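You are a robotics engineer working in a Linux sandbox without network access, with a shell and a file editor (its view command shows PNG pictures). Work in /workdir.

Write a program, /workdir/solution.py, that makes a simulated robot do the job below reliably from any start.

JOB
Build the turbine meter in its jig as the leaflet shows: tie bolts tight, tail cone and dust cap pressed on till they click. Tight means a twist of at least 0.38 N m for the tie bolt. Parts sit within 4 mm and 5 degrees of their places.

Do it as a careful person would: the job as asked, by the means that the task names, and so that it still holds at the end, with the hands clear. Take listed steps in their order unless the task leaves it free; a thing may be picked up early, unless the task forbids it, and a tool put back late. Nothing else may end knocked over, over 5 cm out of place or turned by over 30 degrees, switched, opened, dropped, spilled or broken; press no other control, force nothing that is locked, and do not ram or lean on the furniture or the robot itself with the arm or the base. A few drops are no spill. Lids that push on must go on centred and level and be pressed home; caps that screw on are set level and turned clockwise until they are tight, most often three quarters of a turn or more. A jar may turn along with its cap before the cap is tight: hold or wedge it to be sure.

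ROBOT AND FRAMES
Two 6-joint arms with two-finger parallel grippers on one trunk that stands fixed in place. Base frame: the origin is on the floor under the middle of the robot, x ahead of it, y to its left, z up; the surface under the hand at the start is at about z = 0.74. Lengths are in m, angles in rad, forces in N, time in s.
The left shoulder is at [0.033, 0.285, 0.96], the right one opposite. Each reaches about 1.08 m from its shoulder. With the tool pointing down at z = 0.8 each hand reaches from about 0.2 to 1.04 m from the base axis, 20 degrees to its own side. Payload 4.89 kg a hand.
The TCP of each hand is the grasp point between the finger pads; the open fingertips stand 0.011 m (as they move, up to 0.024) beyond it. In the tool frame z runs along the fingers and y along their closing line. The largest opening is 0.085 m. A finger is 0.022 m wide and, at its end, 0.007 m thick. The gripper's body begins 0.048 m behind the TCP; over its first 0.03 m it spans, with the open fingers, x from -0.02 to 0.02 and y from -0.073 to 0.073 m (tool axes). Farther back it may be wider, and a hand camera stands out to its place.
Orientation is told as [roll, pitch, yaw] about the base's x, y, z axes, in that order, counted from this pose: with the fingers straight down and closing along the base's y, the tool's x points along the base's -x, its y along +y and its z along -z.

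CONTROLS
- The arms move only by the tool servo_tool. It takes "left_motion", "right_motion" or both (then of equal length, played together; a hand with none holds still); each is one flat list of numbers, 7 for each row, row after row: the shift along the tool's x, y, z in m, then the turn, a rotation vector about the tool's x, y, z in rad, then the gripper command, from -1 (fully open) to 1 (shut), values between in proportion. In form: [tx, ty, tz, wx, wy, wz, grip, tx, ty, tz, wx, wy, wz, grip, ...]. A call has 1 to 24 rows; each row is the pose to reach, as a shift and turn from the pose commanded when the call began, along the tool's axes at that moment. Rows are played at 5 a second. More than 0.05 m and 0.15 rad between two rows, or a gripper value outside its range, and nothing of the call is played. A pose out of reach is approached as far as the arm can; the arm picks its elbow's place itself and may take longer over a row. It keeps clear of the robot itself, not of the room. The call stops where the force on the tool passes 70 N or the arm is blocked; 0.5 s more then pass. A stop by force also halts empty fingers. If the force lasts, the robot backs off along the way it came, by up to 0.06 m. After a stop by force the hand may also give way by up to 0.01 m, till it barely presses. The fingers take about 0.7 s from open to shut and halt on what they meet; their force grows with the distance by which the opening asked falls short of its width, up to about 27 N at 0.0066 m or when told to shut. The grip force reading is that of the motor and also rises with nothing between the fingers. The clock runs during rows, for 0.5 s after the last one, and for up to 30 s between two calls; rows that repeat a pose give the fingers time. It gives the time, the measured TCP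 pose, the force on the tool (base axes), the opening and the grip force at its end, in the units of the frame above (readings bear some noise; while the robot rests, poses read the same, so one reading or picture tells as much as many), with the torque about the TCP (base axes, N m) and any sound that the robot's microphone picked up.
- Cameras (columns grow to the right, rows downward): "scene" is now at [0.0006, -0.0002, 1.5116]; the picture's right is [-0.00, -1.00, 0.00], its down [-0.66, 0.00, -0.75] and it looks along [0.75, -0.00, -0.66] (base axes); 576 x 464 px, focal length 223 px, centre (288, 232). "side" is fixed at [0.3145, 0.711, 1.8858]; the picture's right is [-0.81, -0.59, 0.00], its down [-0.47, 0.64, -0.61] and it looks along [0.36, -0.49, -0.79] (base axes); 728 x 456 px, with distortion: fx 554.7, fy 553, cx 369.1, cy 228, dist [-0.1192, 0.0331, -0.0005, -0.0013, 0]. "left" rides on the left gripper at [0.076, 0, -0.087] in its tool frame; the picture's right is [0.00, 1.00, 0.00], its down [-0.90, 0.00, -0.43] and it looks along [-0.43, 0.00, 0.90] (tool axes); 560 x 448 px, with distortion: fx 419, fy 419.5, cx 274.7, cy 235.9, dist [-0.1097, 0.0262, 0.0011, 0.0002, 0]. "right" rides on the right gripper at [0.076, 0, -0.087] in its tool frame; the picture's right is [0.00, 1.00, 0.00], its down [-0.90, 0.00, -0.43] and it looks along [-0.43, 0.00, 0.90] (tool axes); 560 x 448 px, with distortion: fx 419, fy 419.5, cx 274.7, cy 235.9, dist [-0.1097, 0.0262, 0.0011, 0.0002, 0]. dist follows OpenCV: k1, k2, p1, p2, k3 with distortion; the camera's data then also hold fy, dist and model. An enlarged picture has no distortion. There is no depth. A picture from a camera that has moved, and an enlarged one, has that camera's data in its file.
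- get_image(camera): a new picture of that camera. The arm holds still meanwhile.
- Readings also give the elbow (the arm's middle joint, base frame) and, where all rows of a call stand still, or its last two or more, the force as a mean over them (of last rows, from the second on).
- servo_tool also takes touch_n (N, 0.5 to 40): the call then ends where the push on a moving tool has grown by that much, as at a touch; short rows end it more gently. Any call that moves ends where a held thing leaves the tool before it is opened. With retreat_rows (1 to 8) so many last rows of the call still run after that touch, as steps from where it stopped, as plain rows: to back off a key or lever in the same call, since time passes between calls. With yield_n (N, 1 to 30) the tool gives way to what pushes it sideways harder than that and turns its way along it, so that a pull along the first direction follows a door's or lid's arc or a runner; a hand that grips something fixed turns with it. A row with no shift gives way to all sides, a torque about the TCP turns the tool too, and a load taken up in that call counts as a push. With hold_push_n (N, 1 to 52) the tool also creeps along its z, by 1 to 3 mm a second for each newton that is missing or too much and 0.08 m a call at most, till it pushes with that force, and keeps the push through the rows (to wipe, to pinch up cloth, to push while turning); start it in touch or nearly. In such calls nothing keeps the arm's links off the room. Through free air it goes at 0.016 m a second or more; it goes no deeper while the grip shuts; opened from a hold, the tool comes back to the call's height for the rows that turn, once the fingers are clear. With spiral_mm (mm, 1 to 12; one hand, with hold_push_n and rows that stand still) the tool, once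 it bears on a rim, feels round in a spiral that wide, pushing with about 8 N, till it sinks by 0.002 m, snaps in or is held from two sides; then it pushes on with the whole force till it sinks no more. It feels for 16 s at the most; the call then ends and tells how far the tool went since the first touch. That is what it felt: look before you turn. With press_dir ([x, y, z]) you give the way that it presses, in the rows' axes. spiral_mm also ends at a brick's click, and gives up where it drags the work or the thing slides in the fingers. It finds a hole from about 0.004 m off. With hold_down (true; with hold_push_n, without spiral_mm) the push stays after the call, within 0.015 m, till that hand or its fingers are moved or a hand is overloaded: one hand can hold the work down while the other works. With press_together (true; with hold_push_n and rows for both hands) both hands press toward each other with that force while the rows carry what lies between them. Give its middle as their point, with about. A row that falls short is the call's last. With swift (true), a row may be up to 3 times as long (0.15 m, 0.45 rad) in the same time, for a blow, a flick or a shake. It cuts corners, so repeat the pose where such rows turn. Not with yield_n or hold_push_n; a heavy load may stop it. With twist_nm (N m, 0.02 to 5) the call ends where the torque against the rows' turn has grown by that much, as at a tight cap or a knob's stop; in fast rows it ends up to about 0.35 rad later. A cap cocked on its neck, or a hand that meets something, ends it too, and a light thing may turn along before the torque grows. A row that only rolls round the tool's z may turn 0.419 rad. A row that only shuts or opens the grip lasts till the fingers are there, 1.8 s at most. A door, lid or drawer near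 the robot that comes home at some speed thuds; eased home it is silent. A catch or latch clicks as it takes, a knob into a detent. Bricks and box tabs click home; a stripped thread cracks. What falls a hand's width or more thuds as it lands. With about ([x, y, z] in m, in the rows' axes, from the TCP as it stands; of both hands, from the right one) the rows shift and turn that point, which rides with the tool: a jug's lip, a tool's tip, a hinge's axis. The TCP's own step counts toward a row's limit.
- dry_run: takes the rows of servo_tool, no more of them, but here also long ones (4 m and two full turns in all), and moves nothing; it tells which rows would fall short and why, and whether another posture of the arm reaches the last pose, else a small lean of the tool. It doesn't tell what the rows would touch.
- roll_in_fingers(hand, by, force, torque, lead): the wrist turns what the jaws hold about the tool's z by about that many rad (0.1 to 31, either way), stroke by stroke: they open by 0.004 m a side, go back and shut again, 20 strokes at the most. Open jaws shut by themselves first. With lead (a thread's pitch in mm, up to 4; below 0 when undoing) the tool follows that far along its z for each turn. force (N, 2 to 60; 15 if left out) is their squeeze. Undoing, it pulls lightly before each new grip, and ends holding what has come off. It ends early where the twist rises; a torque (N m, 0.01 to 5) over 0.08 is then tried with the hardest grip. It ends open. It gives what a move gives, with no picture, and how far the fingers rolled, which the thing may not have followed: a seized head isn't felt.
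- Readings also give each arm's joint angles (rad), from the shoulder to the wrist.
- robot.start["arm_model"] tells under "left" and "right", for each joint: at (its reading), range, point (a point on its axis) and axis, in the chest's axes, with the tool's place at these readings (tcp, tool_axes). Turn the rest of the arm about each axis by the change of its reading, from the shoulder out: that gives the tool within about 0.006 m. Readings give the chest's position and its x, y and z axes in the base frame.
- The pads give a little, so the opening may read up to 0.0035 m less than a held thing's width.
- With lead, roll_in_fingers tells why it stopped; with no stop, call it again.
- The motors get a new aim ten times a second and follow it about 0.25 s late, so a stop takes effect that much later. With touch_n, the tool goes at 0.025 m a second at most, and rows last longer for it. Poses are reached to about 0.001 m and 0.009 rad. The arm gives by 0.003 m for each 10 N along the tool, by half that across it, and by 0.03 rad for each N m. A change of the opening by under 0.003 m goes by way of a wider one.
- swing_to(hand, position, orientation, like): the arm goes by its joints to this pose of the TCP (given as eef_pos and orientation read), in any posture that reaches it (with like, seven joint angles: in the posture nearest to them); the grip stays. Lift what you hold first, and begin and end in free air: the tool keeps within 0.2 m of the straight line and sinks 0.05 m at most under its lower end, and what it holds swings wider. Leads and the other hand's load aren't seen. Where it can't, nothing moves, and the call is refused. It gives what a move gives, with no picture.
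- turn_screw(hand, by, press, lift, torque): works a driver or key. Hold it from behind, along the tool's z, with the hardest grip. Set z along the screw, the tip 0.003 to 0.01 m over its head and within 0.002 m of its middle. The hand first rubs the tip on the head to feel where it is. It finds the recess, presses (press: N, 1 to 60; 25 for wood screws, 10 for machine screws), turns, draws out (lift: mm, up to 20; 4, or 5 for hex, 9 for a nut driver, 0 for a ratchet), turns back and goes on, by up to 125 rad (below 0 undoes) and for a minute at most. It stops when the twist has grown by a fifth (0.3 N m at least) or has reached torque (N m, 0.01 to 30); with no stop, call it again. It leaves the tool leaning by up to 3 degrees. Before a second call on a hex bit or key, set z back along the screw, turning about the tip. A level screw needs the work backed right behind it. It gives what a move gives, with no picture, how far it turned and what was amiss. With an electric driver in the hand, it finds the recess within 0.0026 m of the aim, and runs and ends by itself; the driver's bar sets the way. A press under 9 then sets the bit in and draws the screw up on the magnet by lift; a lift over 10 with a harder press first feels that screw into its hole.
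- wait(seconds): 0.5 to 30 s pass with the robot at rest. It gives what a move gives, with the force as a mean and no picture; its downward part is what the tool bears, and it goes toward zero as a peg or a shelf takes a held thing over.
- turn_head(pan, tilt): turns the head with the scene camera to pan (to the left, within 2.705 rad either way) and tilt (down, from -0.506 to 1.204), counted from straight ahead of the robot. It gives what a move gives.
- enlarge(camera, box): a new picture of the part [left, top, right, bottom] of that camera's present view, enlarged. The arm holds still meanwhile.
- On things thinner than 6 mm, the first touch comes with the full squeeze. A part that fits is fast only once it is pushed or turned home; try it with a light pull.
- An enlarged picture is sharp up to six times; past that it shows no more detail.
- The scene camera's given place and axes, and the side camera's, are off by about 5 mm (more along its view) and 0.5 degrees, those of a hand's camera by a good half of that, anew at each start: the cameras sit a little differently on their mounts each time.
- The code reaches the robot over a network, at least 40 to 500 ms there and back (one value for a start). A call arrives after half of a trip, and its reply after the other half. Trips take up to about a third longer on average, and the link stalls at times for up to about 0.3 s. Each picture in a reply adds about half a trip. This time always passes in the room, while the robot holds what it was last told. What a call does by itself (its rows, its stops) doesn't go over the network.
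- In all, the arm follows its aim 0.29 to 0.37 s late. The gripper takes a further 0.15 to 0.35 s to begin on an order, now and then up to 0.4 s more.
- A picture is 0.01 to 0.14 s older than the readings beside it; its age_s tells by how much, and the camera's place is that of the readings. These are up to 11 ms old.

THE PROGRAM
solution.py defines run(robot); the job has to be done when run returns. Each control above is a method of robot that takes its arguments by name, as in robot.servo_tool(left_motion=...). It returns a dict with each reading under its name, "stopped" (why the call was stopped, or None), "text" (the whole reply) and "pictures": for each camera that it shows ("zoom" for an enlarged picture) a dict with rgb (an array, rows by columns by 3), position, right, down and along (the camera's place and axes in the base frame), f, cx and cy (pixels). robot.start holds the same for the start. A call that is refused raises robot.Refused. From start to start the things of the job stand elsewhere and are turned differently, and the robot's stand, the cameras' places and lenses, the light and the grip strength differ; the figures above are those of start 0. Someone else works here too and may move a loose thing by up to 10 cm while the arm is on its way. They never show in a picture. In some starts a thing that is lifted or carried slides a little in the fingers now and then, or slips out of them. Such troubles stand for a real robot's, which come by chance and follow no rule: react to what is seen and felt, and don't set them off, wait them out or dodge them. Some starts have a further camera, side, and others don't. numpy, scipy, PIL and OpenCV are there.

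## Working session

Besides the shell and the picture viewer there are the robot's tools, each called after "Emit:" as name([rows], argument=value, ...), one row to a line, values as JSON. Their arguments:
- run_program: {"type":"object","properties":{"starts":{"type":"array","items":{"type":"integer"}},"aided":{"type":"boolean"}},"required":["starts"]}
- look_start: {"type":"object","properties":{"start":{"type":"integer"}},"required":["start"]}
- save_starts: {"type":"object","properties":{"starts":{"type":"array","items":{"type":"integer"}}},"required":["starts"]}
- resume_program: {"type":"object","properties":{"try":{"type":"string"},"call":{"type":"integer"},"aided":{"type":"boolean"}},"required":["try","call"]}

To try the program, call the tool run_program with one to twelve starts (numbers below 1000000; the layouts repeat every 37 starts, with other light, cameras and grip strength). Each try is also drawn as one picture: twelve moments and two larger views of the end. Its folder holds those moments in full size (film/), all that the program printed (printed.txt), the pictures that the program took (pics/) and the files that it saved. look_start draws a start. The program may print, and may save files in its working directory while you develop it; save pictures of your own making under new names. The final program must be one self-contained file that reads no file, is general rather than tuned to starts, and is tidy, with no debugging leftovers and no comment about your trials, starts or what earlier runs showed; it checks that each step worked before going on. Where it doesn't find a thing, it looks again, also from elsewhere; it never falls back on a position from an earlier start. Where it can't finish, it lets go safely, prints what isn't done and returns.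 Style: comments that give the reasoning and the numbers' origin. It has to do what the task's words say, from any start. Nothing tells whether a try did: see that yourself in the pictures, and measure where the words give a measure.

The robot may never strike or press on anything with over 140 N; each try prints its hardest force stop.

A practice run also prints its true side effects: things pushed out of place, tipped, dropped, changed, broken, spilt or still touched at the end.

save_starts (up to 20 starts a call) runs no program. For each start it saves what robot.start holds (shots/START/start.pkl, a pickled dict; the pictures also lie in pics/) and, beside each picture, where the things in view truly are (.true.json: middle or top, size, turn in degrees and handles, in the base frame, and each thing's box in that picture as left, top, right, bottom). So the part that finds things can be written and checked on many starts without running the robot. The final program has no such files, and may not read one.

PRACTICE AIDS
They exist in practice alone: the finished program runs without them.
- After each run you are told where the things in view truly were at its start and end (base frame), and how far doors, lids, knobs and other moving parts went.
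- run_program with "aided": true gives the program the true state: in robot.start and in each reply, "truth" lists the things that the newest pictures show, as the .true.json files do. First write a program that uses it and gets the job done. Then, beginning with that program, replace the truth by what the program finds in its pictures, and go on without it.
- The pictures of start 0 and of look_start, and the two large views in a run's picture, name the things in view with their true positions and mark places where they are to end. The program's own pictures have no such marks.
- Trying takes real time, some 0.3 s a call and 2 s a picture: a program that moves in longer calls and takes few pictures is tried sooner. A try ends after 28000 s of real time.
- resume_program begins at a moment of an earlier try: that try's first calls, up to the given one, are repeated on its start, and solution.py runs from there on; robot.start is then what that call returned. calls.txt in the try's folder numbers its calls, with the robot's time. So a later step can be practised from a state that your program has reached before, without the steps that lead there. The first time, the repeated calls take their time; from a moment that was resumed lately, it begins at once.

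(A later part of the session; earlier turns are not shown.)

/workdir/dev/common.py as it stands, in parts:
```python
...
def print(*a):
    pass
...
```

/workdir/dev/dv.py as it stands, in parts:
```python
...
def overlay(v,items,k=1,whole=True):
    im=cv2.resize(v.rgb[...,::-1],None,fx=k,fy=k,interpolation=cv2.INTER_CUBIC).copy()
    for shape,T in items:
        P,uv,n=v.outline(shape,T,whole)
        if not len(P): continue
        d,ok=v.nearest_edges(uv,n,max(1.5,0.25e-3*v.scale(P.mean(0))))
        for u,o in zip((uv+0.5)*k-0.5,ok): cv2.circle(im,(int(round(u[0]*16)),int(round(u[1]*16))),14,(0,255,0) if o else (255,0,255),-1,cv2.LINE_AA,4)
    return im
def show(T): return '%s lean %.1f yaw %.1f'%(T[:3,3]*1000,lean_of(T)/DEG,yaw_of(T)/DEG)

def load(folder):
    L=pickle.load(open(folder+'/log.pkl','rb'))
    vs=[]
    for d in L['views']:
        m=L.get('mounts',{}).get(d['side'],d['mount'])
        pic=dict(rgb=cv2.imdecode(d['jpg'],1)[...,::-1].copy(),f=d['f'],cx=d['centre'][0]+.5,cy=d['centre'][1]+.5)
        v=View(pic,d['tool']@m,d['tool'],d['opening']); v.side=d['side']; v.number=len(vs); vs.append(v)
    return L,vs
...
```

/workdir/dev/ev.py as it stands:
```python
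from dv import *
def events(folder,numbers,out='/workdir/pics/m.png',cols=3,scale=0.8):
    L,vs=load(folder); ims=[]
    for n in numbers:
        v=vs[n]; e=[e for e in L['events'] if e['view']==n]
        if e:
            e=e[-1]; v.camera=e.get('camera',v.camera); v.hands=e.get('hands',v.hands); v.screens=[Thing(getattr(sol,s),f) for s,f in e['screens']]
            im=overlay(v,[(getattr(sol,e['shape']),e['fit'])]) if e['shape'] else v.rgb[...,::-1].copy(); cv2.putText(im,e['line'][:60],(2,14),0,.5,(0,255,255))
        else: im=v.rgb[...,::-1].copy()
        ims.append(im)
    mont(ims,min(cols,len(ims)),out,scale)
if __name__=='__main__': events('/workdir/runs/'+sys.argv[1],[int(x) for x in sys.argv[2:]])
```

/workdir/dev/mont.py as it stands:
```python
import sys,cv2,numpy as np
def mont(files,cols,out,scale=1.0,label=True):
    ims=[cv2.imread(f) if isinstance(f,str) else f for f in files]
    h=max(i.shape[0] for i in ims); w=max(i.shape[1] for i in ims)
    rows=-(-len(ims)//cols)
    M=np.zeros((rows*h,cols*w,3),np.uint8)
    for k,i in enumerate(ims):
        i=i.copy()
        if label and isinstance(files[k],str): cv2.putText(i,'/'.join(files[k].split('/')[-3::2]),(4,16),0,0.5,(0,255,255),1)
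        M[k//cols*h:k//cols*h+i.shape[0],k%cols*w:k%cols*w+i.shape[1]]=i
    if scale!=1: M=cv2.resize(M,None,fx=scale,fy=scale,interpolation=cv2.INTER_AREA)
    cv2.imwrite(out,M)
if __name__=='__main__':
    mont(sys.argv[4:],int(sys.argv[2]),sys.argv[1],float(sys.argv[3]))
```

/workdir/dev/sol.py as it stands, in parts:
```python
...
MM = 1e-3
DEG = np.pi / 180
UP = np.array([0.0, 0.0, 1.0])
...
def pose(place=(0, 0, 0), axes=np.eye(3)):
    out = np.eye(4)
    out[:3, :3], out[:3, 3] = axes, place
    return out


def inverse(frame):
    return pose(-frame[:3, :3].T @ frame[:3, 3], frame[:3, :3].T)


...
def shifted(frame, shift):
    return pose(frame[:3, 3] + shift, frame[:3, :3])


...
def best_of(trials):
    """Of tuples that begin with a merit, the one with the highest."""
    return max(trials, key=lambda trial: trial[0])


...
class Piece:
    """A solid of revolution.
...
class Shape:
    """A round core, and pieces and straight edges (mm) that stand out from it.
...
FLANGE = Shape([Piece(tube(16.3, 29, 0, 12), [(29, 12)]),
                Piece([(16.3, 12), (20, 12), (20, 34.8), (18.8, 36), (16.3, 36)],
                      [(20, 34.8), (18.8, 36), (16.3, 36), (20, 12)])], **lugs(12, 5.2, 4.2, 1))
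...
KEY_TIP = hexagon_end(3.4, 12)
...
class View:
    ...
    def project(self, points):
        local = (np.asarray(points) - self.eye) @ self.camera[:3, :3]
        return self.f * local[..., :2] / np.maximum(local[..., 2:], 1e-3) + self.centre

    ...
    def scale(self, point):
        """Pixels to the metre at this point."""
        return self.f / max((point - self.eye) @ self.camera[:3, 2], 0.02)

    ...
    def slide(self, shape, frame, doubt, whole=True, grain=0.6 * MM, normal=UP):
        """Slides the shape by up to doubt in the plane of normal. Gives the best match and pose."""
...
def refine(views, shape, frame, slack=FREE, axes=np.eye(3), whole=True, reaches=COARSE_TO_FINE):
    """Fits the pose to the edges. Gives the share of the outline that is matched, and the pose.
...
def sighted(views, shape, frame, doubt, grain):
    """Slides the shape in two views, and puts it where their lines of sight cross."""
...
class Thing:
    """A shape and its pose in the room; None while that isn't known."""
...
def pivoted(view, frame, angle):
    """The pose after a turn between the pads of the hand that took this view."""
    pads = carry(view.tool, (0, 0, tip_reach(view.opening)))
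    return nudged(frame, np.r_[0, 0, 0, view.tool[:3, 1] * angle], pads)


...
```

View /workdir/pics/m.png

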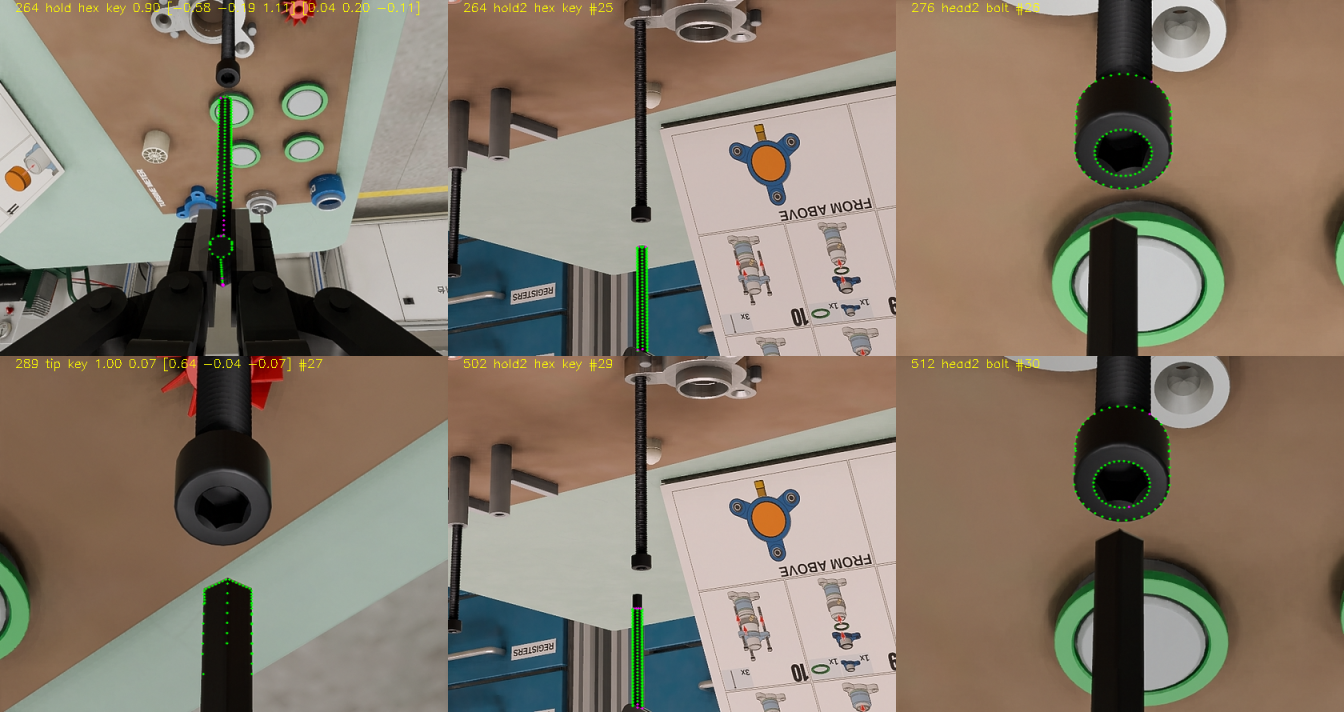

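```bash
cd /workdir/dev; cat > tip1.py <<'EOF'
from dv import *
def pairs(folder,name='hex key'):
    L,vs=load(folder); ev=L['events']
    for k,e in enumerate(ev):
        if e['what']=='hold' and e['name']==name:
            s=ev[k-1]; own,side=vs[e['view']],vs[s['view']]
            side.camera=s['camera']; side.hands=s['hands']; side.screens=[Thing(getattr(sol,a),f) for a,f in s['screens']]
            zoom=None
            if k+1<len(ev) and ev[k+1]['what']=='head2': zoom=vs[ev[k+1]['view']]
            yield e,own,side,zoom,(ev[k+2]['fit'] if zoom else None)
def crop(v,shape,T,size=0.03,px=150):
    c=v.project(T[:3,3]); s=v.scale(T[:3,3])*size/2
    k=px/(2*s); im=overlay(v,[(shape,T)],k=k); c=((c+.5)*k).astype(int)
    im=cv2.copyMakeBorder(im,px,px,px,px,0); c=np.clip(c,0,None)
    out=np.zeros((px,px,3),np.uint8); p=im[c[1]+px//2:c[1]+px//2+px,c[0]+px//2:c[0]+px//2+px]; out[:p.shape[0],:p.shape[1]]=p
    return out
if __name__=='__main__':
    ims=[]; rng=np.random.default_rng(0)
    for s in (0,1,2,3,4,10):
        for e,own,side,zoom,head in pairs('/workdir/runs/016_start%d'%s):
            views=[zoom or own,side]; res=[]
            for t in range(4):
                g=e['fit'] if t==0 else shifted(pivoted(own,e['fit'],rng.uniform(-2,2)*DEG),UP*rng.uniform(-8,8)*MM)
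                m0,f=sighted(views,KEY_TIP,g,20*MM,0.25*MM)
                m,f=refine(views,KEY_TIP,f,[2*MM]*3+[1e-4]*3)
                res.append((m0,m,f))
            print(s,e['view'],'Z' if zoom else ' ',' | '.join('%.2f %.2f %s'%(a,b,np.round((inverse(e['fit'])@f)[:3,3]/MM,1)) for a,b,f in res))
            ims+=[crop(v,KEY_TIP,res[0][2]) for v in views]
    mont(ims,10,'/workdir/pics/m.png',1)
EOF
export OMP_NUM_THREADS=1 OPENBLAS_NUM_THREADS=1; time python3 tip1.py
```

```text
0 22   0.59 0.53 [-0.1  0.5  0.2] | 0.56 0.45 [-0.1  0.3  0.1] | 0.57 0.49 [-0.1  0.3  0.2] | 0.56 0.53 [-0.1  0.6  0.2]
0 24   0.59 0.51 [-0.  -0.2 -0.5] | 0.59 0.49 [-0.  -0.1 -0.5] | 0.59 0.49 [-0.  -0.  -0.5] | 0.60 0.49 [-0.  -0.  -0.5]
0 26   0.61 0.51 [-0.  -0.5 -0.7] | 0.60 0.53 [-0.  -0.2 -0.7] | 0.62 0.49 [-0.  -0.3 -0.7] | 0.60 0.53 [-0.1 -0.2 -0.7]
0 28   0.60 0.64 [-0.2 -0.2 -0.8] | 0.61 0.66 [-0.1 -0.2 -0.8] | 0.62 0.68 [-0.2 -0.2 -0.7] | 0.60 0.64 [-0.2 -0.1 -0.7]
0 30   0.62 0.57 [-0.  -0.  -0.4] | 0.62 0.57 [-0.   0.  -0.4] | 0.59 0.57 [-0.1  0.3 -0.3] | 0.63 0.57 [-0.   0.1 -0.4]
0 32   0.60 0.51 [-0.4 -0.4 -0.3] | 0.63 0.53 [-0.2 -0.1 -0.2] | 0.63 0.53 [-0.4 -0.5 -0.3] | 0.60 0.51 [-0.4 -0.4 -0.3]
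1 22   0.59 0.34 [ 0.1  0.1 -0. ] | 0.57 0.32 [ 0.1  0.1 -0. ] | 0.57 0.36 [ 0.1  0.3 -0. ] | 0.58 0.36 [ 0.1  0.1 -0. ]
1 27 Z 0.28 0.02 [ -3.3  -2.8 -14.6] | 0.46 0.42 [  1.3  -3.2 -20.7] | 0.25 0.21 [ 5.  -2.4  0.1] | 0.40 0.47 [ 0.8 -2.3  2.6]
1 31 Z 0.57 0.60 [ 0.1 -0.4  8. ] | 0.59 0.60 [-0.1 -0.4  7.9] | 0.58 0.68 [ 0.2 -0.4  8.1] | 0.57 0.70 [ 0.3 -0.4  8.1]
3 18   0.69 0.76 [0.1 0.2 0.5] | 0.70 0.76 [0.1 0.2 0.5] | 0.67 0.76 [0.1 0.2 0.5] | 0.70 0.76 [0.1 0.2 0.6]
3 20   0.71 0.74 [0.  0.1 0.1] | 0.72 0.77 [0.  0.2 0.2] | 0.71 0.83 [0.1 0.2 0.2] | 0.71 0.81 [0.1 0.2 0.2]
3 24 Z 0.64 0.33 [17.7 -0.8 16.8] | 0.67 0.76 [-0.1 -0.1 -0.6] | 0.60 0.89 [-0.  -0.1 -0.6] | 0.64 0.17 [17.  -0.8 16. ]
3 28 Z 0.64 0.81 [-0.  -0.2 -9.2] | 0.66 0.83 [-0.  -0.2 -9.2] | 0.64 0.83 [-0.  -0.2 -9.2] | 0.62 0.83 [ 0.  -0.2 -9.1]
3 32 Z 0.67 0.84 [-0.2 -0.2 -0.8] | 0.65 0.84 [-0.1 -0.2 -0.8] | 0.67 0.81 [-0.1 -0.2 -0.8] | 0.67 0.83 [-0.2 -0.2 -0.8]
4 22   0.58 0.58 [ 0.   0.  -0.1] | 0.59 0.66 [-0.  -0.  -0.1] | 0.58 0.66 [-0.   0.1 -0.1] | 0.57 0.66 [ 0.  -0.2 -0.1]
4 26 Z 0.64 0.55 [ 0.3 -0.  -0. ] | 0.61 0.58 [ 0.4 -0.   0. ] | 0.63 0.49 [ 0.2 -0.  -0.1] | 0.61 0.57 [ 0.4 -0.   0. ]
4 30 Z 0.62 0.49 [ 0.3 -0.  -0.2] | 0.62 0.43 [ 0.2 -0.  -0.2] | 0.60 0.49 [ 0.4 -0.  -0.1] | 0.62 0.49 [ 0.3 -0.  -0.2]
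4 34 Z 0.64 0.53 [ 0.2  0.  -3.7] | 0.63 0.57 [ 0.3  0.  -3.7] | 0.64 0.51 [ 0.2  0.  -3.7] | 0.63 0.51 [ 0.2  0.  -3.7]
4 38   0.70 0.66 [ 0.3  0.  -0.6] | 0.69 0.66 [ 0.2  0.1 -0.6] | 0.70 0.66 [ 0.5  0.1 -0.6] | 0.70 0.72 [ 0.4  0.  -0.6]
4 40   0.70 0.66 [-0.1  0.  -0.2] | 0.70 0.64 [-0.1  0.  -0.2] | 0.68 0.64 [-0.   0.  -0.2] | 0.70 0.64 [-0.   0.  -0.2]
10 22   0.59 0.43 [-0.   0.1 -0.6] | 0.60 0.40 [-0.   0.1 -0.6] | 0.60 0.55 [-0.1  0.4 -0.5] | 0.62 0.34 [-0.   0.  -0.6]
10 26 Z 0.70 0.72 [-0.2 -0.  -4.9] | 0.70 0.67 [-0.1 -0.  -4.8] | 0.69 0.70 [-0.4 -0.  -5. ] | 0.69 0.70 [-0.2 -0.  -5. ]
10 30 Z 0.72 0.61 [0.1 0.  0. ] | 0.68 0.56 [0.2 0.  0.1] | 0.69 0.63 [0.1 0.  0. ] | 0.68 0.56 [0.2 0.  0.1]
10 34   0.65 0.62 [0.5 0.  0.2] | 0.64 0.64 [0.6 0.  0.2] | 0.65 0.60 [0.5 0.  0.1] | 0.65 0.62 [0.6 0.  0.2]
real	0m29.279s
user	0m27.785s
sys	0m1.324s
```

View /workdir/pics/m.png

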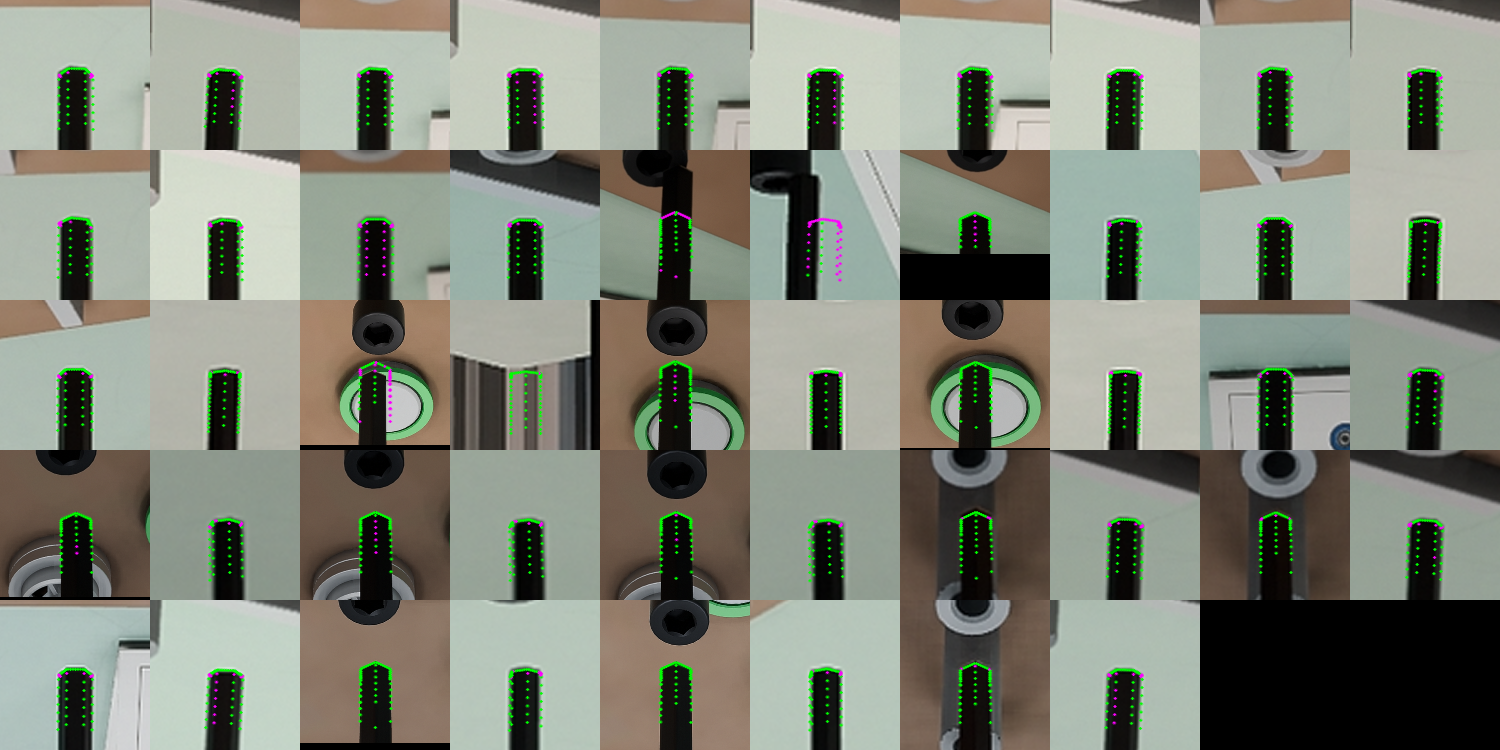

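```bash
cd /workdir; for d in runs/01[3-6]_*; do f=$d/notes.txt; [ -f $f ] || f=$d/printed.txt; echo "$(basename $d) grips=$(grep -c ' grip ' $f) forced=$(grep -c FORCED $f) $(grep -hE 'TROUBLE' $f | sed 's/.*TROUBLE//' | cut -c1-45 | sort | uniq -c | tr -s ' ' | tr '\n' ';')"; done
```

```text
013_start10 grips=0 forced=0 
014_start0 grips=4 forced=0 
014_start1 grips=4 forced=0 
014_start10 grips=2 forced=0 
014_start3 grips=4 forced=0 
015_start0 grips=5 forced=0 
015_start1 grips=4 forced=0 
015_start10 grips=1 forced=0 
015_start11 grips=3 forced=0  2 the left arm was stopped on its way: stopped;
015_start2 grips=17 forced=0 
015_start3 grips=1 forced=0 
015_start4 grips=17 forced=0 
015_start5 grips=16 forced=0 
015_start7 grips=3 forced=0  1 the right arm was stopped on its way: stoppe;
015_start9 grips=17 forced=0  1 the inlet spool is not where it was seen;
016_start0 grips=3 forced=0  2 no grasp suits the hex key; 1 the hex key doesn't go home; 1 the hex key slipped out of the fingers;
016_start1 grips=3 forced=0 
016_start10 grips=3 forced=0 
016_start11 grips=13 forced=0  1 the gasket slipped out of the fingers;
016_start2 grips=1 forced=0  1 the outlet flange doesn't go home;
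016_start3 grips=3 forced=0 
016_start4 grips=3 forced=0 
016_start5 grips=1 forced=1  1 the gasket slipped out of the fingers;
016_start6 grips=8 forced=4  1 the flow straightener slipped out of the fin; 1 the gasket slipped out of the fingers; 1 the inlet spool slipped out of the fingers; 1 the shaft carrier slipped out of the fingers;
016_start7 grips=7 forced=0 
016_start8 grips=1 forced=1  1 the clear housing slipped out of the fingers;
016_start9 grips=5 forced=1  1 the fingers didn't get the outlet flange; 1 the outlet flange doesn't go home;
```

```bash
cd /workdir; grep -n -B6 -A8 "slipped" runs/016_start11/notes.txt | cut -c1-200; cd dev; python3 - <<'EOF'
from dv import *
L=pickle.load(open('/workdir/runs/016_start11/log.pkl','rb'))
t=[float(l.split()[0]) for l in L['lines'] if 'slipped' in l][0]
for m in L['moves']:
    if t-16<m['clock']<t+1: print(round(m['clock'],1),m['side'],m['tool'][:3,3]*1000,round(m['opening']*1000,1),m['stopped'],[l for l in m['text'].splitlines() if 'heard' in l])
EOF
```

```text
87-  478 push 6 [0.09 -0.24 0.33] [-0.80 -0.80 3.50] heard: snap
88-  485 check tail cone 0.96 [-0.54 -0.13 0.49] 0.32 0.00 #44
89-  485 plan gasket right 64.00 [0.12 0.06] (705.2 55.1 777.1 l0.0 y30) (785.4 -143.9 833.8 l0.0 y15)
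90-  490 locate gasket 0.98 (704.8 55.1 757.0 l0.1 y-0) 0.00 #45
91-  497 down [-0.46 0.05 0.16] None
92-  499 grip 50.10 [0.00 -0.50 -0.30] 36.40
93:  502 TROUBLE the gasket slipped out of the fingers
94-  521 examine gasket 0.59 (705.3 55.9 756.7 l3.6 y-0) (704.8 55.1 757.0 l0.1 y-0) #46
95-  521 examine2 gasket #47
96-  521 plan gasket right 64.00 [0.13 0.07] (705.4 54.6 776.7 l3.6 y30) (785.4 -143.9 833.8 l0.0 y15)
97-  538 locate gasket 0.98 (705.4 56.3 756.7 l0.5 y1) 0.00 #48
98-  545 down [-0.30 -0.63 0.89] None
99-  548 grip 49.80 [-1.00 0.60 0.50] 36.70
100-  554 hold gasket 0.92 [-0.13 -0.12 -0.26] [0.85 0.70 -0.31] #49
101-  561 aim [0.33 0.02 -0.63]
489.6 right [706.1  55.1 842.2] 63.8 None []
493.7 right [705.2  55.7 787.3] 63.8 None []
495.7 right [704.2  54.  777.3] 63.8 None []
497.1 right [704.4  55.1 777.3] 63.8 None []
499.3 right [704.4  55.1 777.5] 50.1 None []
501.9 right [704.3  56.1 840.4] 0.2 stopped in row 8 (right hand): the held thing left the tool; the commanded pose is now the measured one []
```

```bash
cd /workdir/dev; cat > tip2.py <<'EOF'
from tip1 import *
BOLT_TIP = Shape([Piece([(0, 0), (2.8, 0), (3.75, 1), (3.75, 12), (0, 12)], [(3.4, 0.3)])], blur=0.45)
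def find_tip(views, shape, frame):
    merit, frame = best_of(sighted(views, shape, frame @ pose(UP * slid * MM), 4 * MM, 0.25 * MM)
                           for slid in (0, -5, 5, -10, 10, -15, -20))
    return merit, refine(views, shape, frame, [2 * MM] * 3 + [1e-4] * 3)
name=sys.argv[1]; shape=BOLT_TIP if name=='tie bolt' else KEY_TIP
ims=[]; rng=np.random.default_rng(0)
for folder in sys.argv[2:]:
    for e,own,side,zoom,head in pairs('/workdir/runs/'+folder,name):
        views=[zoom or own,side]; res=[]
        for t in range(3):
            g=e['fit'] if t==0 else shifted(pivoted(own,e['fit'],rng.uniform(-1,1)*DEG),UP*rng.uniform(-6,6)*MM)
            m0,(m,f)=find_tip(views,shape,g)
            res.append((m0,m,f))
        print(folder,e['view'],'Z' if zoom else ' ',' | '.join('%.2f %.2f %s'%(a,b,np.round((inverse(e['fit'])@f)[:3,3]/MM,1)) for a,b,f in res))
        ims+=[crop(v,shape,res[0][2]) for v in views]
mont(ims,10,'/workdir/pics/m.png',1)
EOF
export OMP_NUM_THREADS=1 OPENBLAS_NUM_THREADS=1; python3 tip2.py "hex key" 016_start1 016_start3;  time python3 tip2.py "tie bolt" 016_start{0,1,3,4,9,10} 015_start{2,4,9} 2>&1 | tail -30
```

```text
016_start1 22   0.59 0.34 [ 0.1  0.1 -0. ] | 0.59 0.38 [ 0.1  0.1 -0. ] | 0.60 0.32 [-0.  -0.1 -0.1]
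016_start1 27 Z 0.49 0.62 [  1.6  -3.2 -22.7] | 0.47 0.40 [ 1.1 -2.7 -9. ] | 0.47 0.40 [ 1.1 -2.7 -9.2]
016_start1 31 Z 0.59 0.60 [ 0.1 -0.4  8. ] | 0.59 0.60 [ 0.1 -0.4  8. ] | 0.58 0.64 [ 0.2 -0.4  8. ]
016_start3 18   0.69 0.76 [0.1 0.2 0.5] | 0.68 0.76 [0.1 0.3 0.6] | 0.68 0.76 [0.1 0.3 0.6]
016_start3 20   0.71 0.74 [0.  0.1 0.1] | 0.68 0.85 [0.1 0.4 0.2] | 0.71 0.83 [0.1 0.3 0.2]
016_start3 24 Z 0.65 0.90 [ 0.  -0.1 -0.6] | 0.65 0.81 [-0.  -0.1 -0.6] | 0.67 0.90 [ 0.  -0.1 -0.5]
016_start3 28 Z 0.65 0.84 [-0.  -0.2 -9.2] | 0.66 0.81 [ 0.  -0.2 -9.2] | 0.64 0.87 [ 0.1 -0.2 -9.1]
016_start3 32 Z 0.67 0.84 [-0.2 -0.2 -0.8] | 0.65 0.78 [-0.2 -0.2 -0.8] | 0.65 0.76 [-0.2 -0.2 -0.8]
016_start0 18   0.53 0.69 [ 0.1 -0.   0.1] | 0.53 0.71 [ 0.  -0.   0.2] | 0.52 0.69 [ 0.2 -0.  -0. ]
016_start1 18   0.54 0.70 [-0.1  0.   0.1] | 0.53 0.70 [-0.1  0.   0.2] | 0.54 0.68 [-0.1  0.   0.2]
016_start3 14   0.52 0.61 [ 0.2 -0.  -0.2] | 0.52 0.61 [ 0.2 -0.  -0.2] | 0.52 0.61 [ 0.2 -0.  -0.2]
016_start4 18   0.55 0.66 [-0.   0.1  0.2] | 0.56 0.66 [-0.1  0.1  0.2] | 0.55 0.66 [-0.   0.1  0.2]
016_start9 32   0.39 0.43 [  1.6   0.9 -17.2] | 0.38 0.43 [  1.5   0.9 -17.3] | 0.39 0.43 [  1.6   0.9 -17.2]
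016_start10 18   0.43 0.71 [-0.1 -0.   0.1] | 0.42 0.68 [-0.  -0.   0.1] | 0.45 0.70 [-0.1 -0.   0.1]
015_start2 61   0.51 0.27 [-0.8 -0.5  0.6] | 0.52 0.28 [-0.8 -0.5  0.6] | 0.52 0.27 [-0.8 -0.5  0.6]
015_start2 65   0.48 0.37 [-0.5  0.3 -0.3] | 0.47 0.39 [-0.5  0.3 -0.3] | 0.47 0.39 [-0.5  0.3 -0.3]
015_start2 69   0.51 0.32 [-1.   0.3  7.7] | 0.50 0.35 [-1.2  0.3  7.8] | 0.51 0.35 [-1.   0.3  7.7]
015_start4 60   0.52 0.47 [-1.2 -0.8  0.7] | 0.51 0.47 [-1.2 -0.8  0.6] | 0.53 0.35 [-0.8 -0.4  0.4]
015_start4 64   0.51 0.31 [0.3 0.1 0.1] | 0.53 0.30 [0.3 0.1 0.1] | 0.52 0.31 [0.3 0.1 0.1]
015_start4 68   0.46 0.49 [-1.3 -0.   0.1] | 0.46 0.46 [-1.3 -0.   0.1] | 0.47 0.47 [-1. -0.  0.]
015_start9 70   0.53 0.58 [-0.4 -0.3 -0.7] | 0.53 0.61 [-0.4 -0.2 -0.7] | 0.53 0.59 [-0.4 -0.3 -0.7]
015_start9 74   0.49 0.63 [-0.5 -0.1 -0.8] | 0.50 0.66 [-0.5 -0.1 -0.8] | 0.50 0.63 [-0.5 -0.1 -0.8]
015_start9 78   0.54 0.69 [-0.6 -0.   0. ] | 0.55 0.69 [-0.6 -0.   0. ] | 0.54 0.69 [-0.5 -0.   0. ]
real	0m33.798s
user	0m32.509s
sys	0m1.238s
```

View /workdir/pics/m.png

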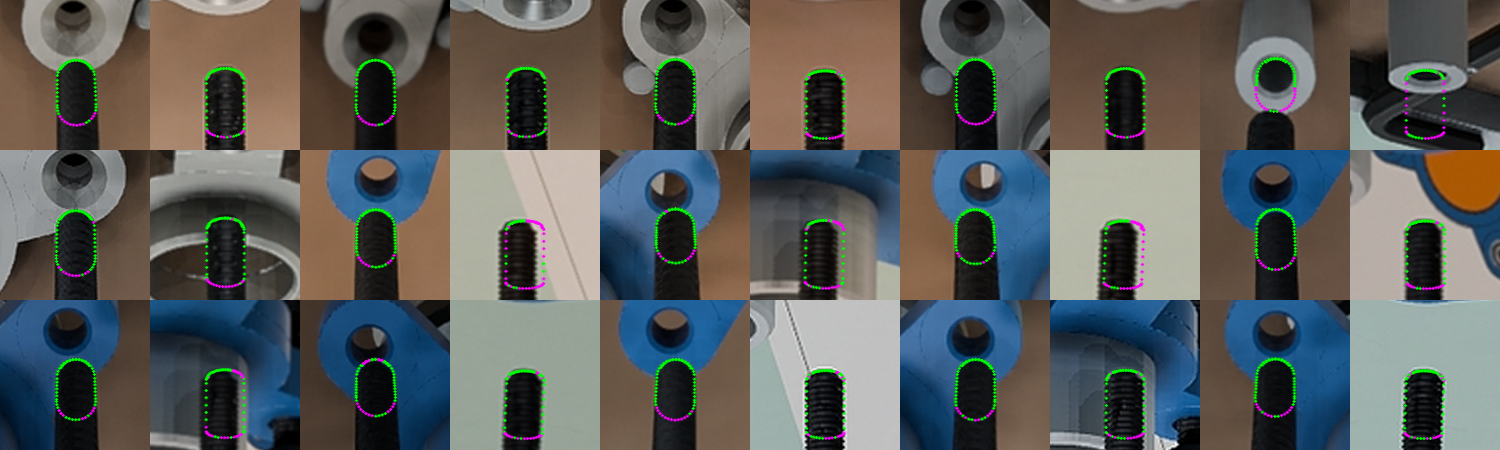

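```bash
cd /workdir/dev; for s in 2 4 9; do f=../runs/015_start$s/notes.txt; [ -f $f ] || f=../runs/015_start$s/printed.txt; grep -E "check outlet|side |hold tie|check tie|aim|push" $f | tail -19 | cut -c1-150; echo; done; python3 ev.py 015_start2 59 61 62 65 66 70
```

```text
  386 aim [0.27 -0.06 -0.10]
  421 aim [0.14 -0.19 -0.08]
  460 aim [0.61 1.16 -0.60]
  502 aim [-0.36 -0.19 -0.47]
  544 aim [0.02 0.43 0.81]
  582 aim [-0.05 -0.21 0.59]
  593 aim [-0.02 0.02 -0.24]
  650 aim [0.57 0.27 -0.43]
  658 check outlet flange 0.70 [0.35 0.69 -0.31] 0.22 [-0.06 -0.10 124.00] 0.21 #59
  690 side mark 0.60 [-1.59 0.48 0.00] #62
  690 hold tie bolt 0.42 [-0.83 0.27 -0.22] [-0.09 -0.12 0.31] #61
  720 aim [-0.24 0.58 0.15]
  735 check tie bolt 0.84 [0.04 0.05 -1.49] 1.19 [43.43 0.32 13.00] -0.00 #63
  753 side mark 0.54 [-1.89 0.20 0.00] #66
  753 hold tie bolt 0.47 [-0.03 -0.47 -1.27] [0.09 -0.23 0.01] #65
  788 aim [0.36 -0.16 0.37]
  803 check tie bolt 0.82 [0.15 0.36 -1.17] 0.39 [-21.40 37.59 13.00] 0.00 #67
  822 side mark 0.57 [-1.61 0.07 0.00] #70
  822 hold tie bolt 0.36 [-0.37 -0.51 6.34] [0.22 0.11 -0.00] #69

  403 aim [0.17 0.46 -0.14]
  435 aim [-0.41 0.10 -0.07]
  482 aim [0.26 0.88 0.06]
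  529 aim [-0.15 0.12 -0.75]
  567 aim [-0.40 -0.21 -0.30]
  608 aim [0.44 -0.48 0.10]
  614 check outlet flange 0.72 [0.07 -0.05 0.16] 0.11 [0.16 0.07 124.00] 0.09 #58
  644 side mark 0.55 [-1.04 0.08 0.00] #61
  644 hold tie bolt 0.46 [-1.19 0.60 0.00] [-0.11 -0.28 0.78] #60
  678 aim [0.05 0.41 -0.09]
  693 check tie bolt 0.59 [0.41 0.15 -1.11] 0.76 [43.53 0.20 13.00] -0.00 #62
  712 side mark 0.45 [-0.57 0.34 0.00] #65
  712 hold tie bolt 0.57 [-0.43 0.73 -0.24] [-0.06 -0.11 0.43] #64
  741 aim [-0.04 0.26 -0.66]
  755 check tie bolt 0.89 [0.63 0.18 -1.49] 0.53 [-21.26 37.54 13.00] -0.00 #66
  773 side mark 0.52 [-0.79 0.20 0.00] #69
  773 hold tie bolt 0.48 [-0.68 0.21 -0.57] [-0.11 -0.22 0.37] #68
  804 aim [-0.45 -0.14 -0.14]
  818 check tie bolt 0.89 [0.38 -0.15 -1.94] 0.36 [-21.95 -37.62 13.00] 0.00 #70

  485 aim [-0.47 0.09 0.06]
  516 aim [-0.10 0.11 -1.00]
  569 aim [-0.35 0.44 -0.50]
  617 aim [0.16 0.13 0.92]
  664 aim [-0.22 0.23 0.23]
  702 aim [-0.53 -0.10 -0.16]
  710 check outlet flange 0.84 [-0.08 0.27 0.22] 0.13 [0.76 0.67 124.00] 0.10 #68
  743 side mark 0.72 [-0.82 0.03 0.00] #71
  743 hold tie bolt 0.63 [-0.16 0.60 -1.67] [-0.12 -0.27 0.85] #70
  766 aim [0.36 0.27 0.14]
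  781 check tie bolt 0.78 [-0.10 -0.45 -0.78] 0.63 [42.91 -0.35 13.00] -0.00 #72
  802 side mark 0.54 [-0.35 0.49 0.00] #75
  802 hold tie bolt 0.49 [-0.20 -0.11 -1.86] [-0.01 -0.26 0.07] #74
  837 aim [-0.30 -0.68 -1.06]
  852 check tie bolt 0.91 [0.74 -0.12 -0.80] 0.51 [-21.66 37.93 13.00] -0.00 #76
  873 side mark 0.64 [-0.32 0.27 0.00] #79
  873 hold tie bolt 0.47 [0.04 0.38 -1.17] [-0.13 0.20 0.47] #78
  902 aim [-0.01 -0.47 0.36]
  918 check tie bolt 0.91 [-0.23 -0.49 -1.27] 0.44 [-22.32 -37.62 13.00] -0.00 #80
```

View /workdir/pics/m.png

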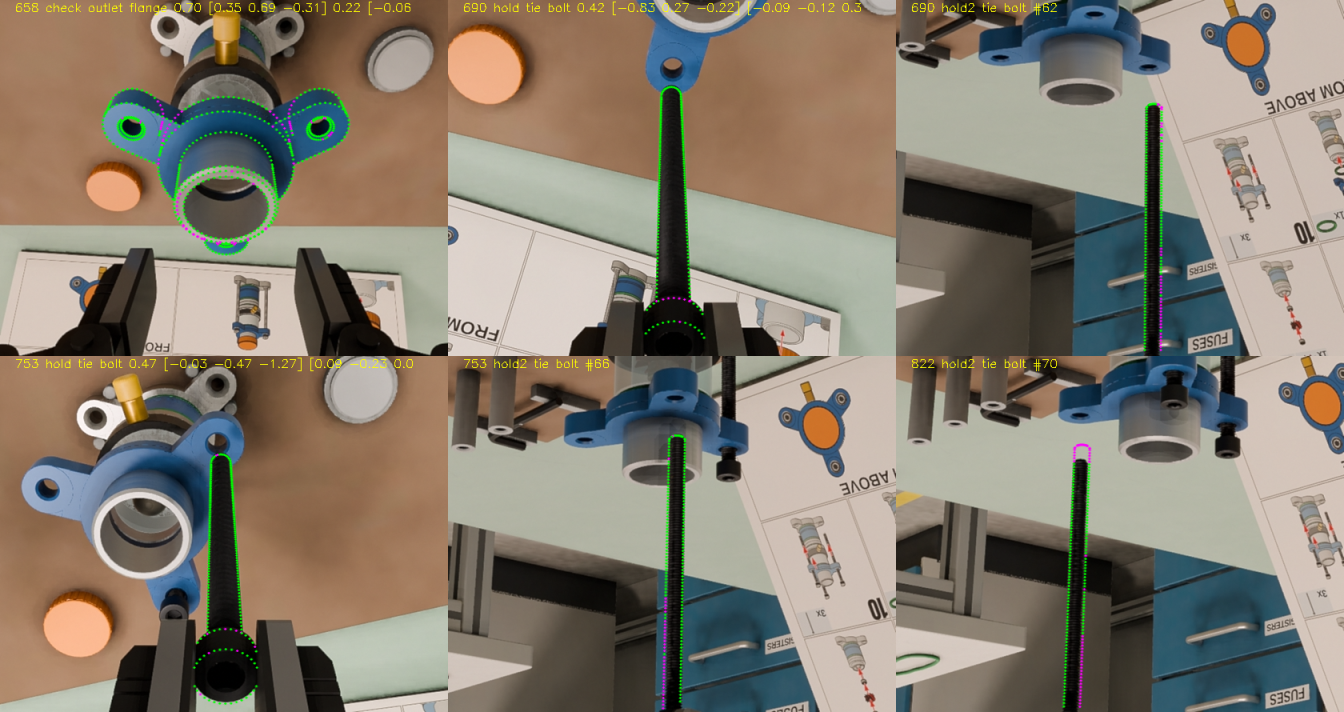

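```bash
cd /workdir/dev; cat > q1.py <<'EOF'
from tip1 import *
ims=[]
for folder in ('015_start2','015_start4'):
    L,vs=load('/workdir/runs/'+folder); ev=L['events']
    fl=[e for e in ev if e['what']=='check' and e['name']=='outlet flange'][-1]
    for k,e in enumerate(ev):
        if e['what']=='side':
            side=vs[e['view']]; h2=ev[k+1]; h=ev[k+2]; own=vs[h['view']]
            F=[f for s,f in h2['screens'] if s=='FLANGE'][0]
            print(folder,e['line'],'cam shift',(h2['camera']-e['camera'])[:3,3]/MM,'F',show(inverse(L['board'])@F))
            side.camera=e['camera']; side.screens=[]
            m,f=refine([side],FLANGE,e['fit'],[5*MM]*2+[1e-5]*4,side.camera[:3,:3]); print('  side',m,side.camera[:3,:3].T@(f-F)[:3,3]/MM)
            ax=own.camera[:3,:3]
            m,g=refine([own],FLANGE,own.slide(FLANGE,F,3*MM,normal=ax[:,2])[1],[5*MM]*2+[1e-5]*4,ax); print('  own',m,ax.T@(g-F)[:3,3]/MM)
            if len(ims)<4: ims+=[overlay(side,[(FLANGE,f)],k=2)[:448,:1120]]
mont(ims,1,'/workdir/pics/m.png',0.9)
EOF
python3 q1.py
```

```text
Traceback (most recent call last):
  File "/workdir/dev/q1.py", line 9, in <module>
    F=[f for s,f in h2['screens'] if s=='FLANGE'][0]
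      ~~~~~~~~~~~~~~~~~~~~~~~~~~~~~~~~~~~~~~~~~~~^^^
IndexError: list index out of range
```

View /workdir/pics/m.png

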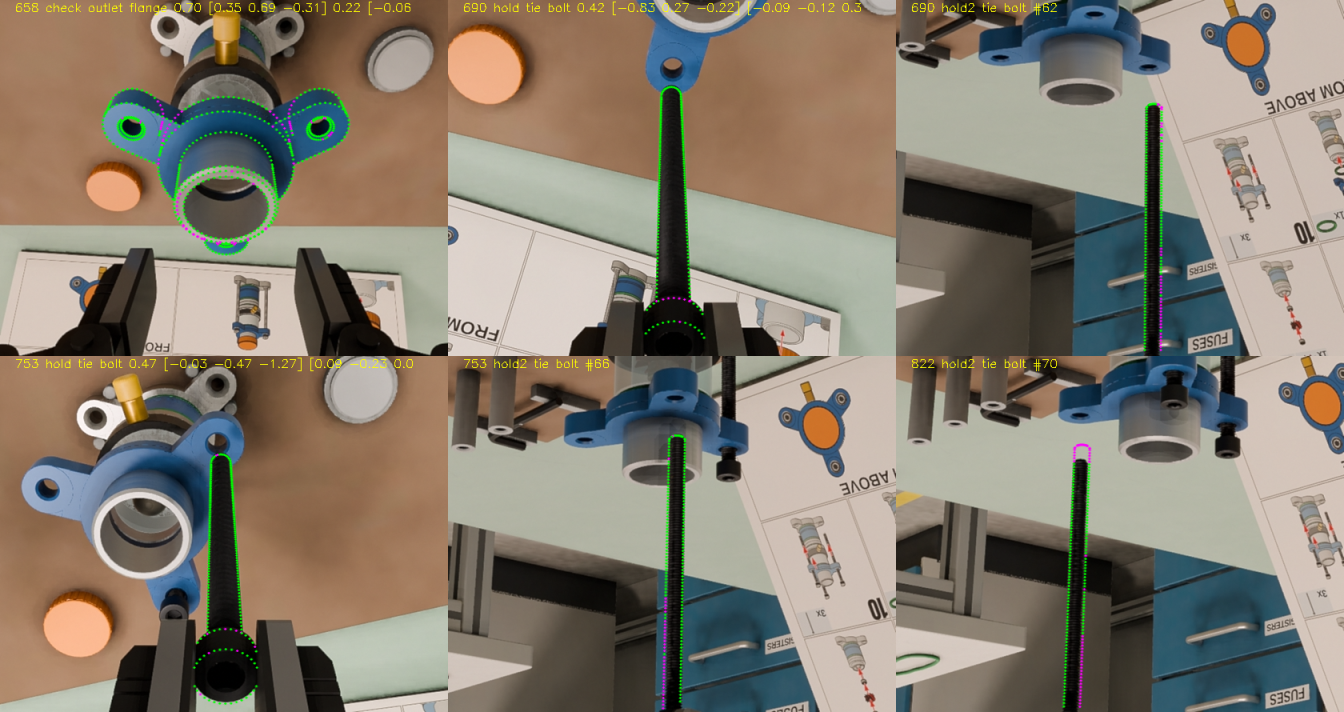

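```bash
cd /workdir/dev; cat > q1.py <<'EOF'
from tip1 import *
ims=[]
for folder in ('015_start2','015_start4','015_start9'):
    L,vs=load('/workdir/runs/'+folder); ev=L['events']
    fl=[e for e in ev if e['what']=='check' and e['name']=='outlet flange'][-1]
    F=fl['fit']; print('F',show(inverse(L['board'])@F))
    for k,e in enumerate(ev):
        if e['what']=='side':
            side=vs[e['view']]; h2=ev[k+1]; h=ev[k+2]; own=vs[h['view']]
            print(folder,e['line'],'cam shift',(h2['camera']-e['camera'])[:3,3]/MM, (side.camera-e['camera'])[:3,3]/MM)
            side.camera=e['camera']; side.screens=[]
            m,f=refine([side],FLANGE,e['fit'],[5*MM]*2+[1e-5]*4,side.camera[:3,:3]); print('  side %.2f'%m,side.camera[:3,:3].T@(f-F)[:3,3]/MM)
            ax=own.camera[:3,:3]
            m,g=refine([own],FLANGE,own.slide(FLANGE,F,3*MM,normal=ax[:,2])[1],[5*MM]*2+[1e-5]*4,ax); print('  own %.2f'%m,ax.T@(g-F)[:3,3]/MM)
            if len(ims)<4: ims+=[overlay(side,[(FLANGE,f)],k=2)[:340,:1120]]
mont(ims,1,'/workdir/pics/m.png',0.9)
EOF
python3 q1.py
```

```text
F [  0.07  -0.17 123.69] lean 0.2 yaw 0.2
015_start2   690 side mark 0.60 [-1.59 0.48 0.00] #62 cam shift [ 416.88 -610.25  -30.86] [0. 0. 0.]
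  side 0.62 [-1.63  0.72 -0.26]
  own 0.59 [-1.75  0.77  0.  ]
015_start2   753 side mark 0.54 [-1.89 0.20 0.00] #66 cam shift [ 360.8  -528.5   -19.26] [0. 0. 0.]
  side 0.55 [-1.94  0.44 -0.26]
  own 0.52 [-2.03  0.46  0.  ]
015_start2   822 side mark 0.57 [-1.61 0.07 0.00] #70 cam shift [ 363.67 -646.71  -16.03] [0. 0. 0.]
  side 0.56 [-1.68  0.3  -0.26]
  own 0.55 [-1.76  0.28  0.  ]
F [  0.11   0.16 124.16] lean 0.1 yaw -119.9
015_start4   644 side mark 0.55 [-1.04 0.08 0.00] #61 cam shift [ 431.86 -527.04  -43.93] [0. 0. 0.]
  side 0.57 [-1.09 -0.02  0.16]
  own 0.58 [-1.05 -0.05  0.  ]
015_start4   712 side mark 0.45 [-0.57 0.34 0.00] #65 cam shift [ 358.83 -414.9   -44.88] [0. 0. 0.]
  side 0.45 [-0.61  0.24  0.16]
  own 0.48 [-0.59  0.22  0.  ]
015_start4   773 side mark 0.52 [-0.79 0.20 0.00] #69 cam shift [ 367.73 -538.81  -30.17] [0. 0. 0.]
  side 0.49 [-0.84  0.11  0.16]
  own 0.50 [-0.79  0.11  0.  ]
F [  0.73   0.73 124.22] lean 0.1 yaw -119.9
015_start9   743 side mark 0.72 [-0.82 0.03 0.00] #71 cam shift [ 431.88 -516.29  -46.49] [0. 0. 0.]
  side 0.74 [-0.85 -0.14  0.15]
  own 0.74 [-0.84 -0.12  0.  ]
015_start9   802 side mark 0.54 [-0.35 0.49 0.00] #75 cam shift [ 362.34 -406.82  -49.74] [0. 0. 0.]
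  side 0.52 [-0.37  0.32  0.15]
  own 0.51 [-0.37  0.37  0.  ]
015_start9   873 side mark 0.64 [-0.32 0.27 0.00] #79 cam shift [ 371.41 -528.8   -37.32] [0. 0. 0.]
  side 0.60 [-0.35  0.1   0.15]
  own 0.60 [-0.33  0.12  0.  ]
```

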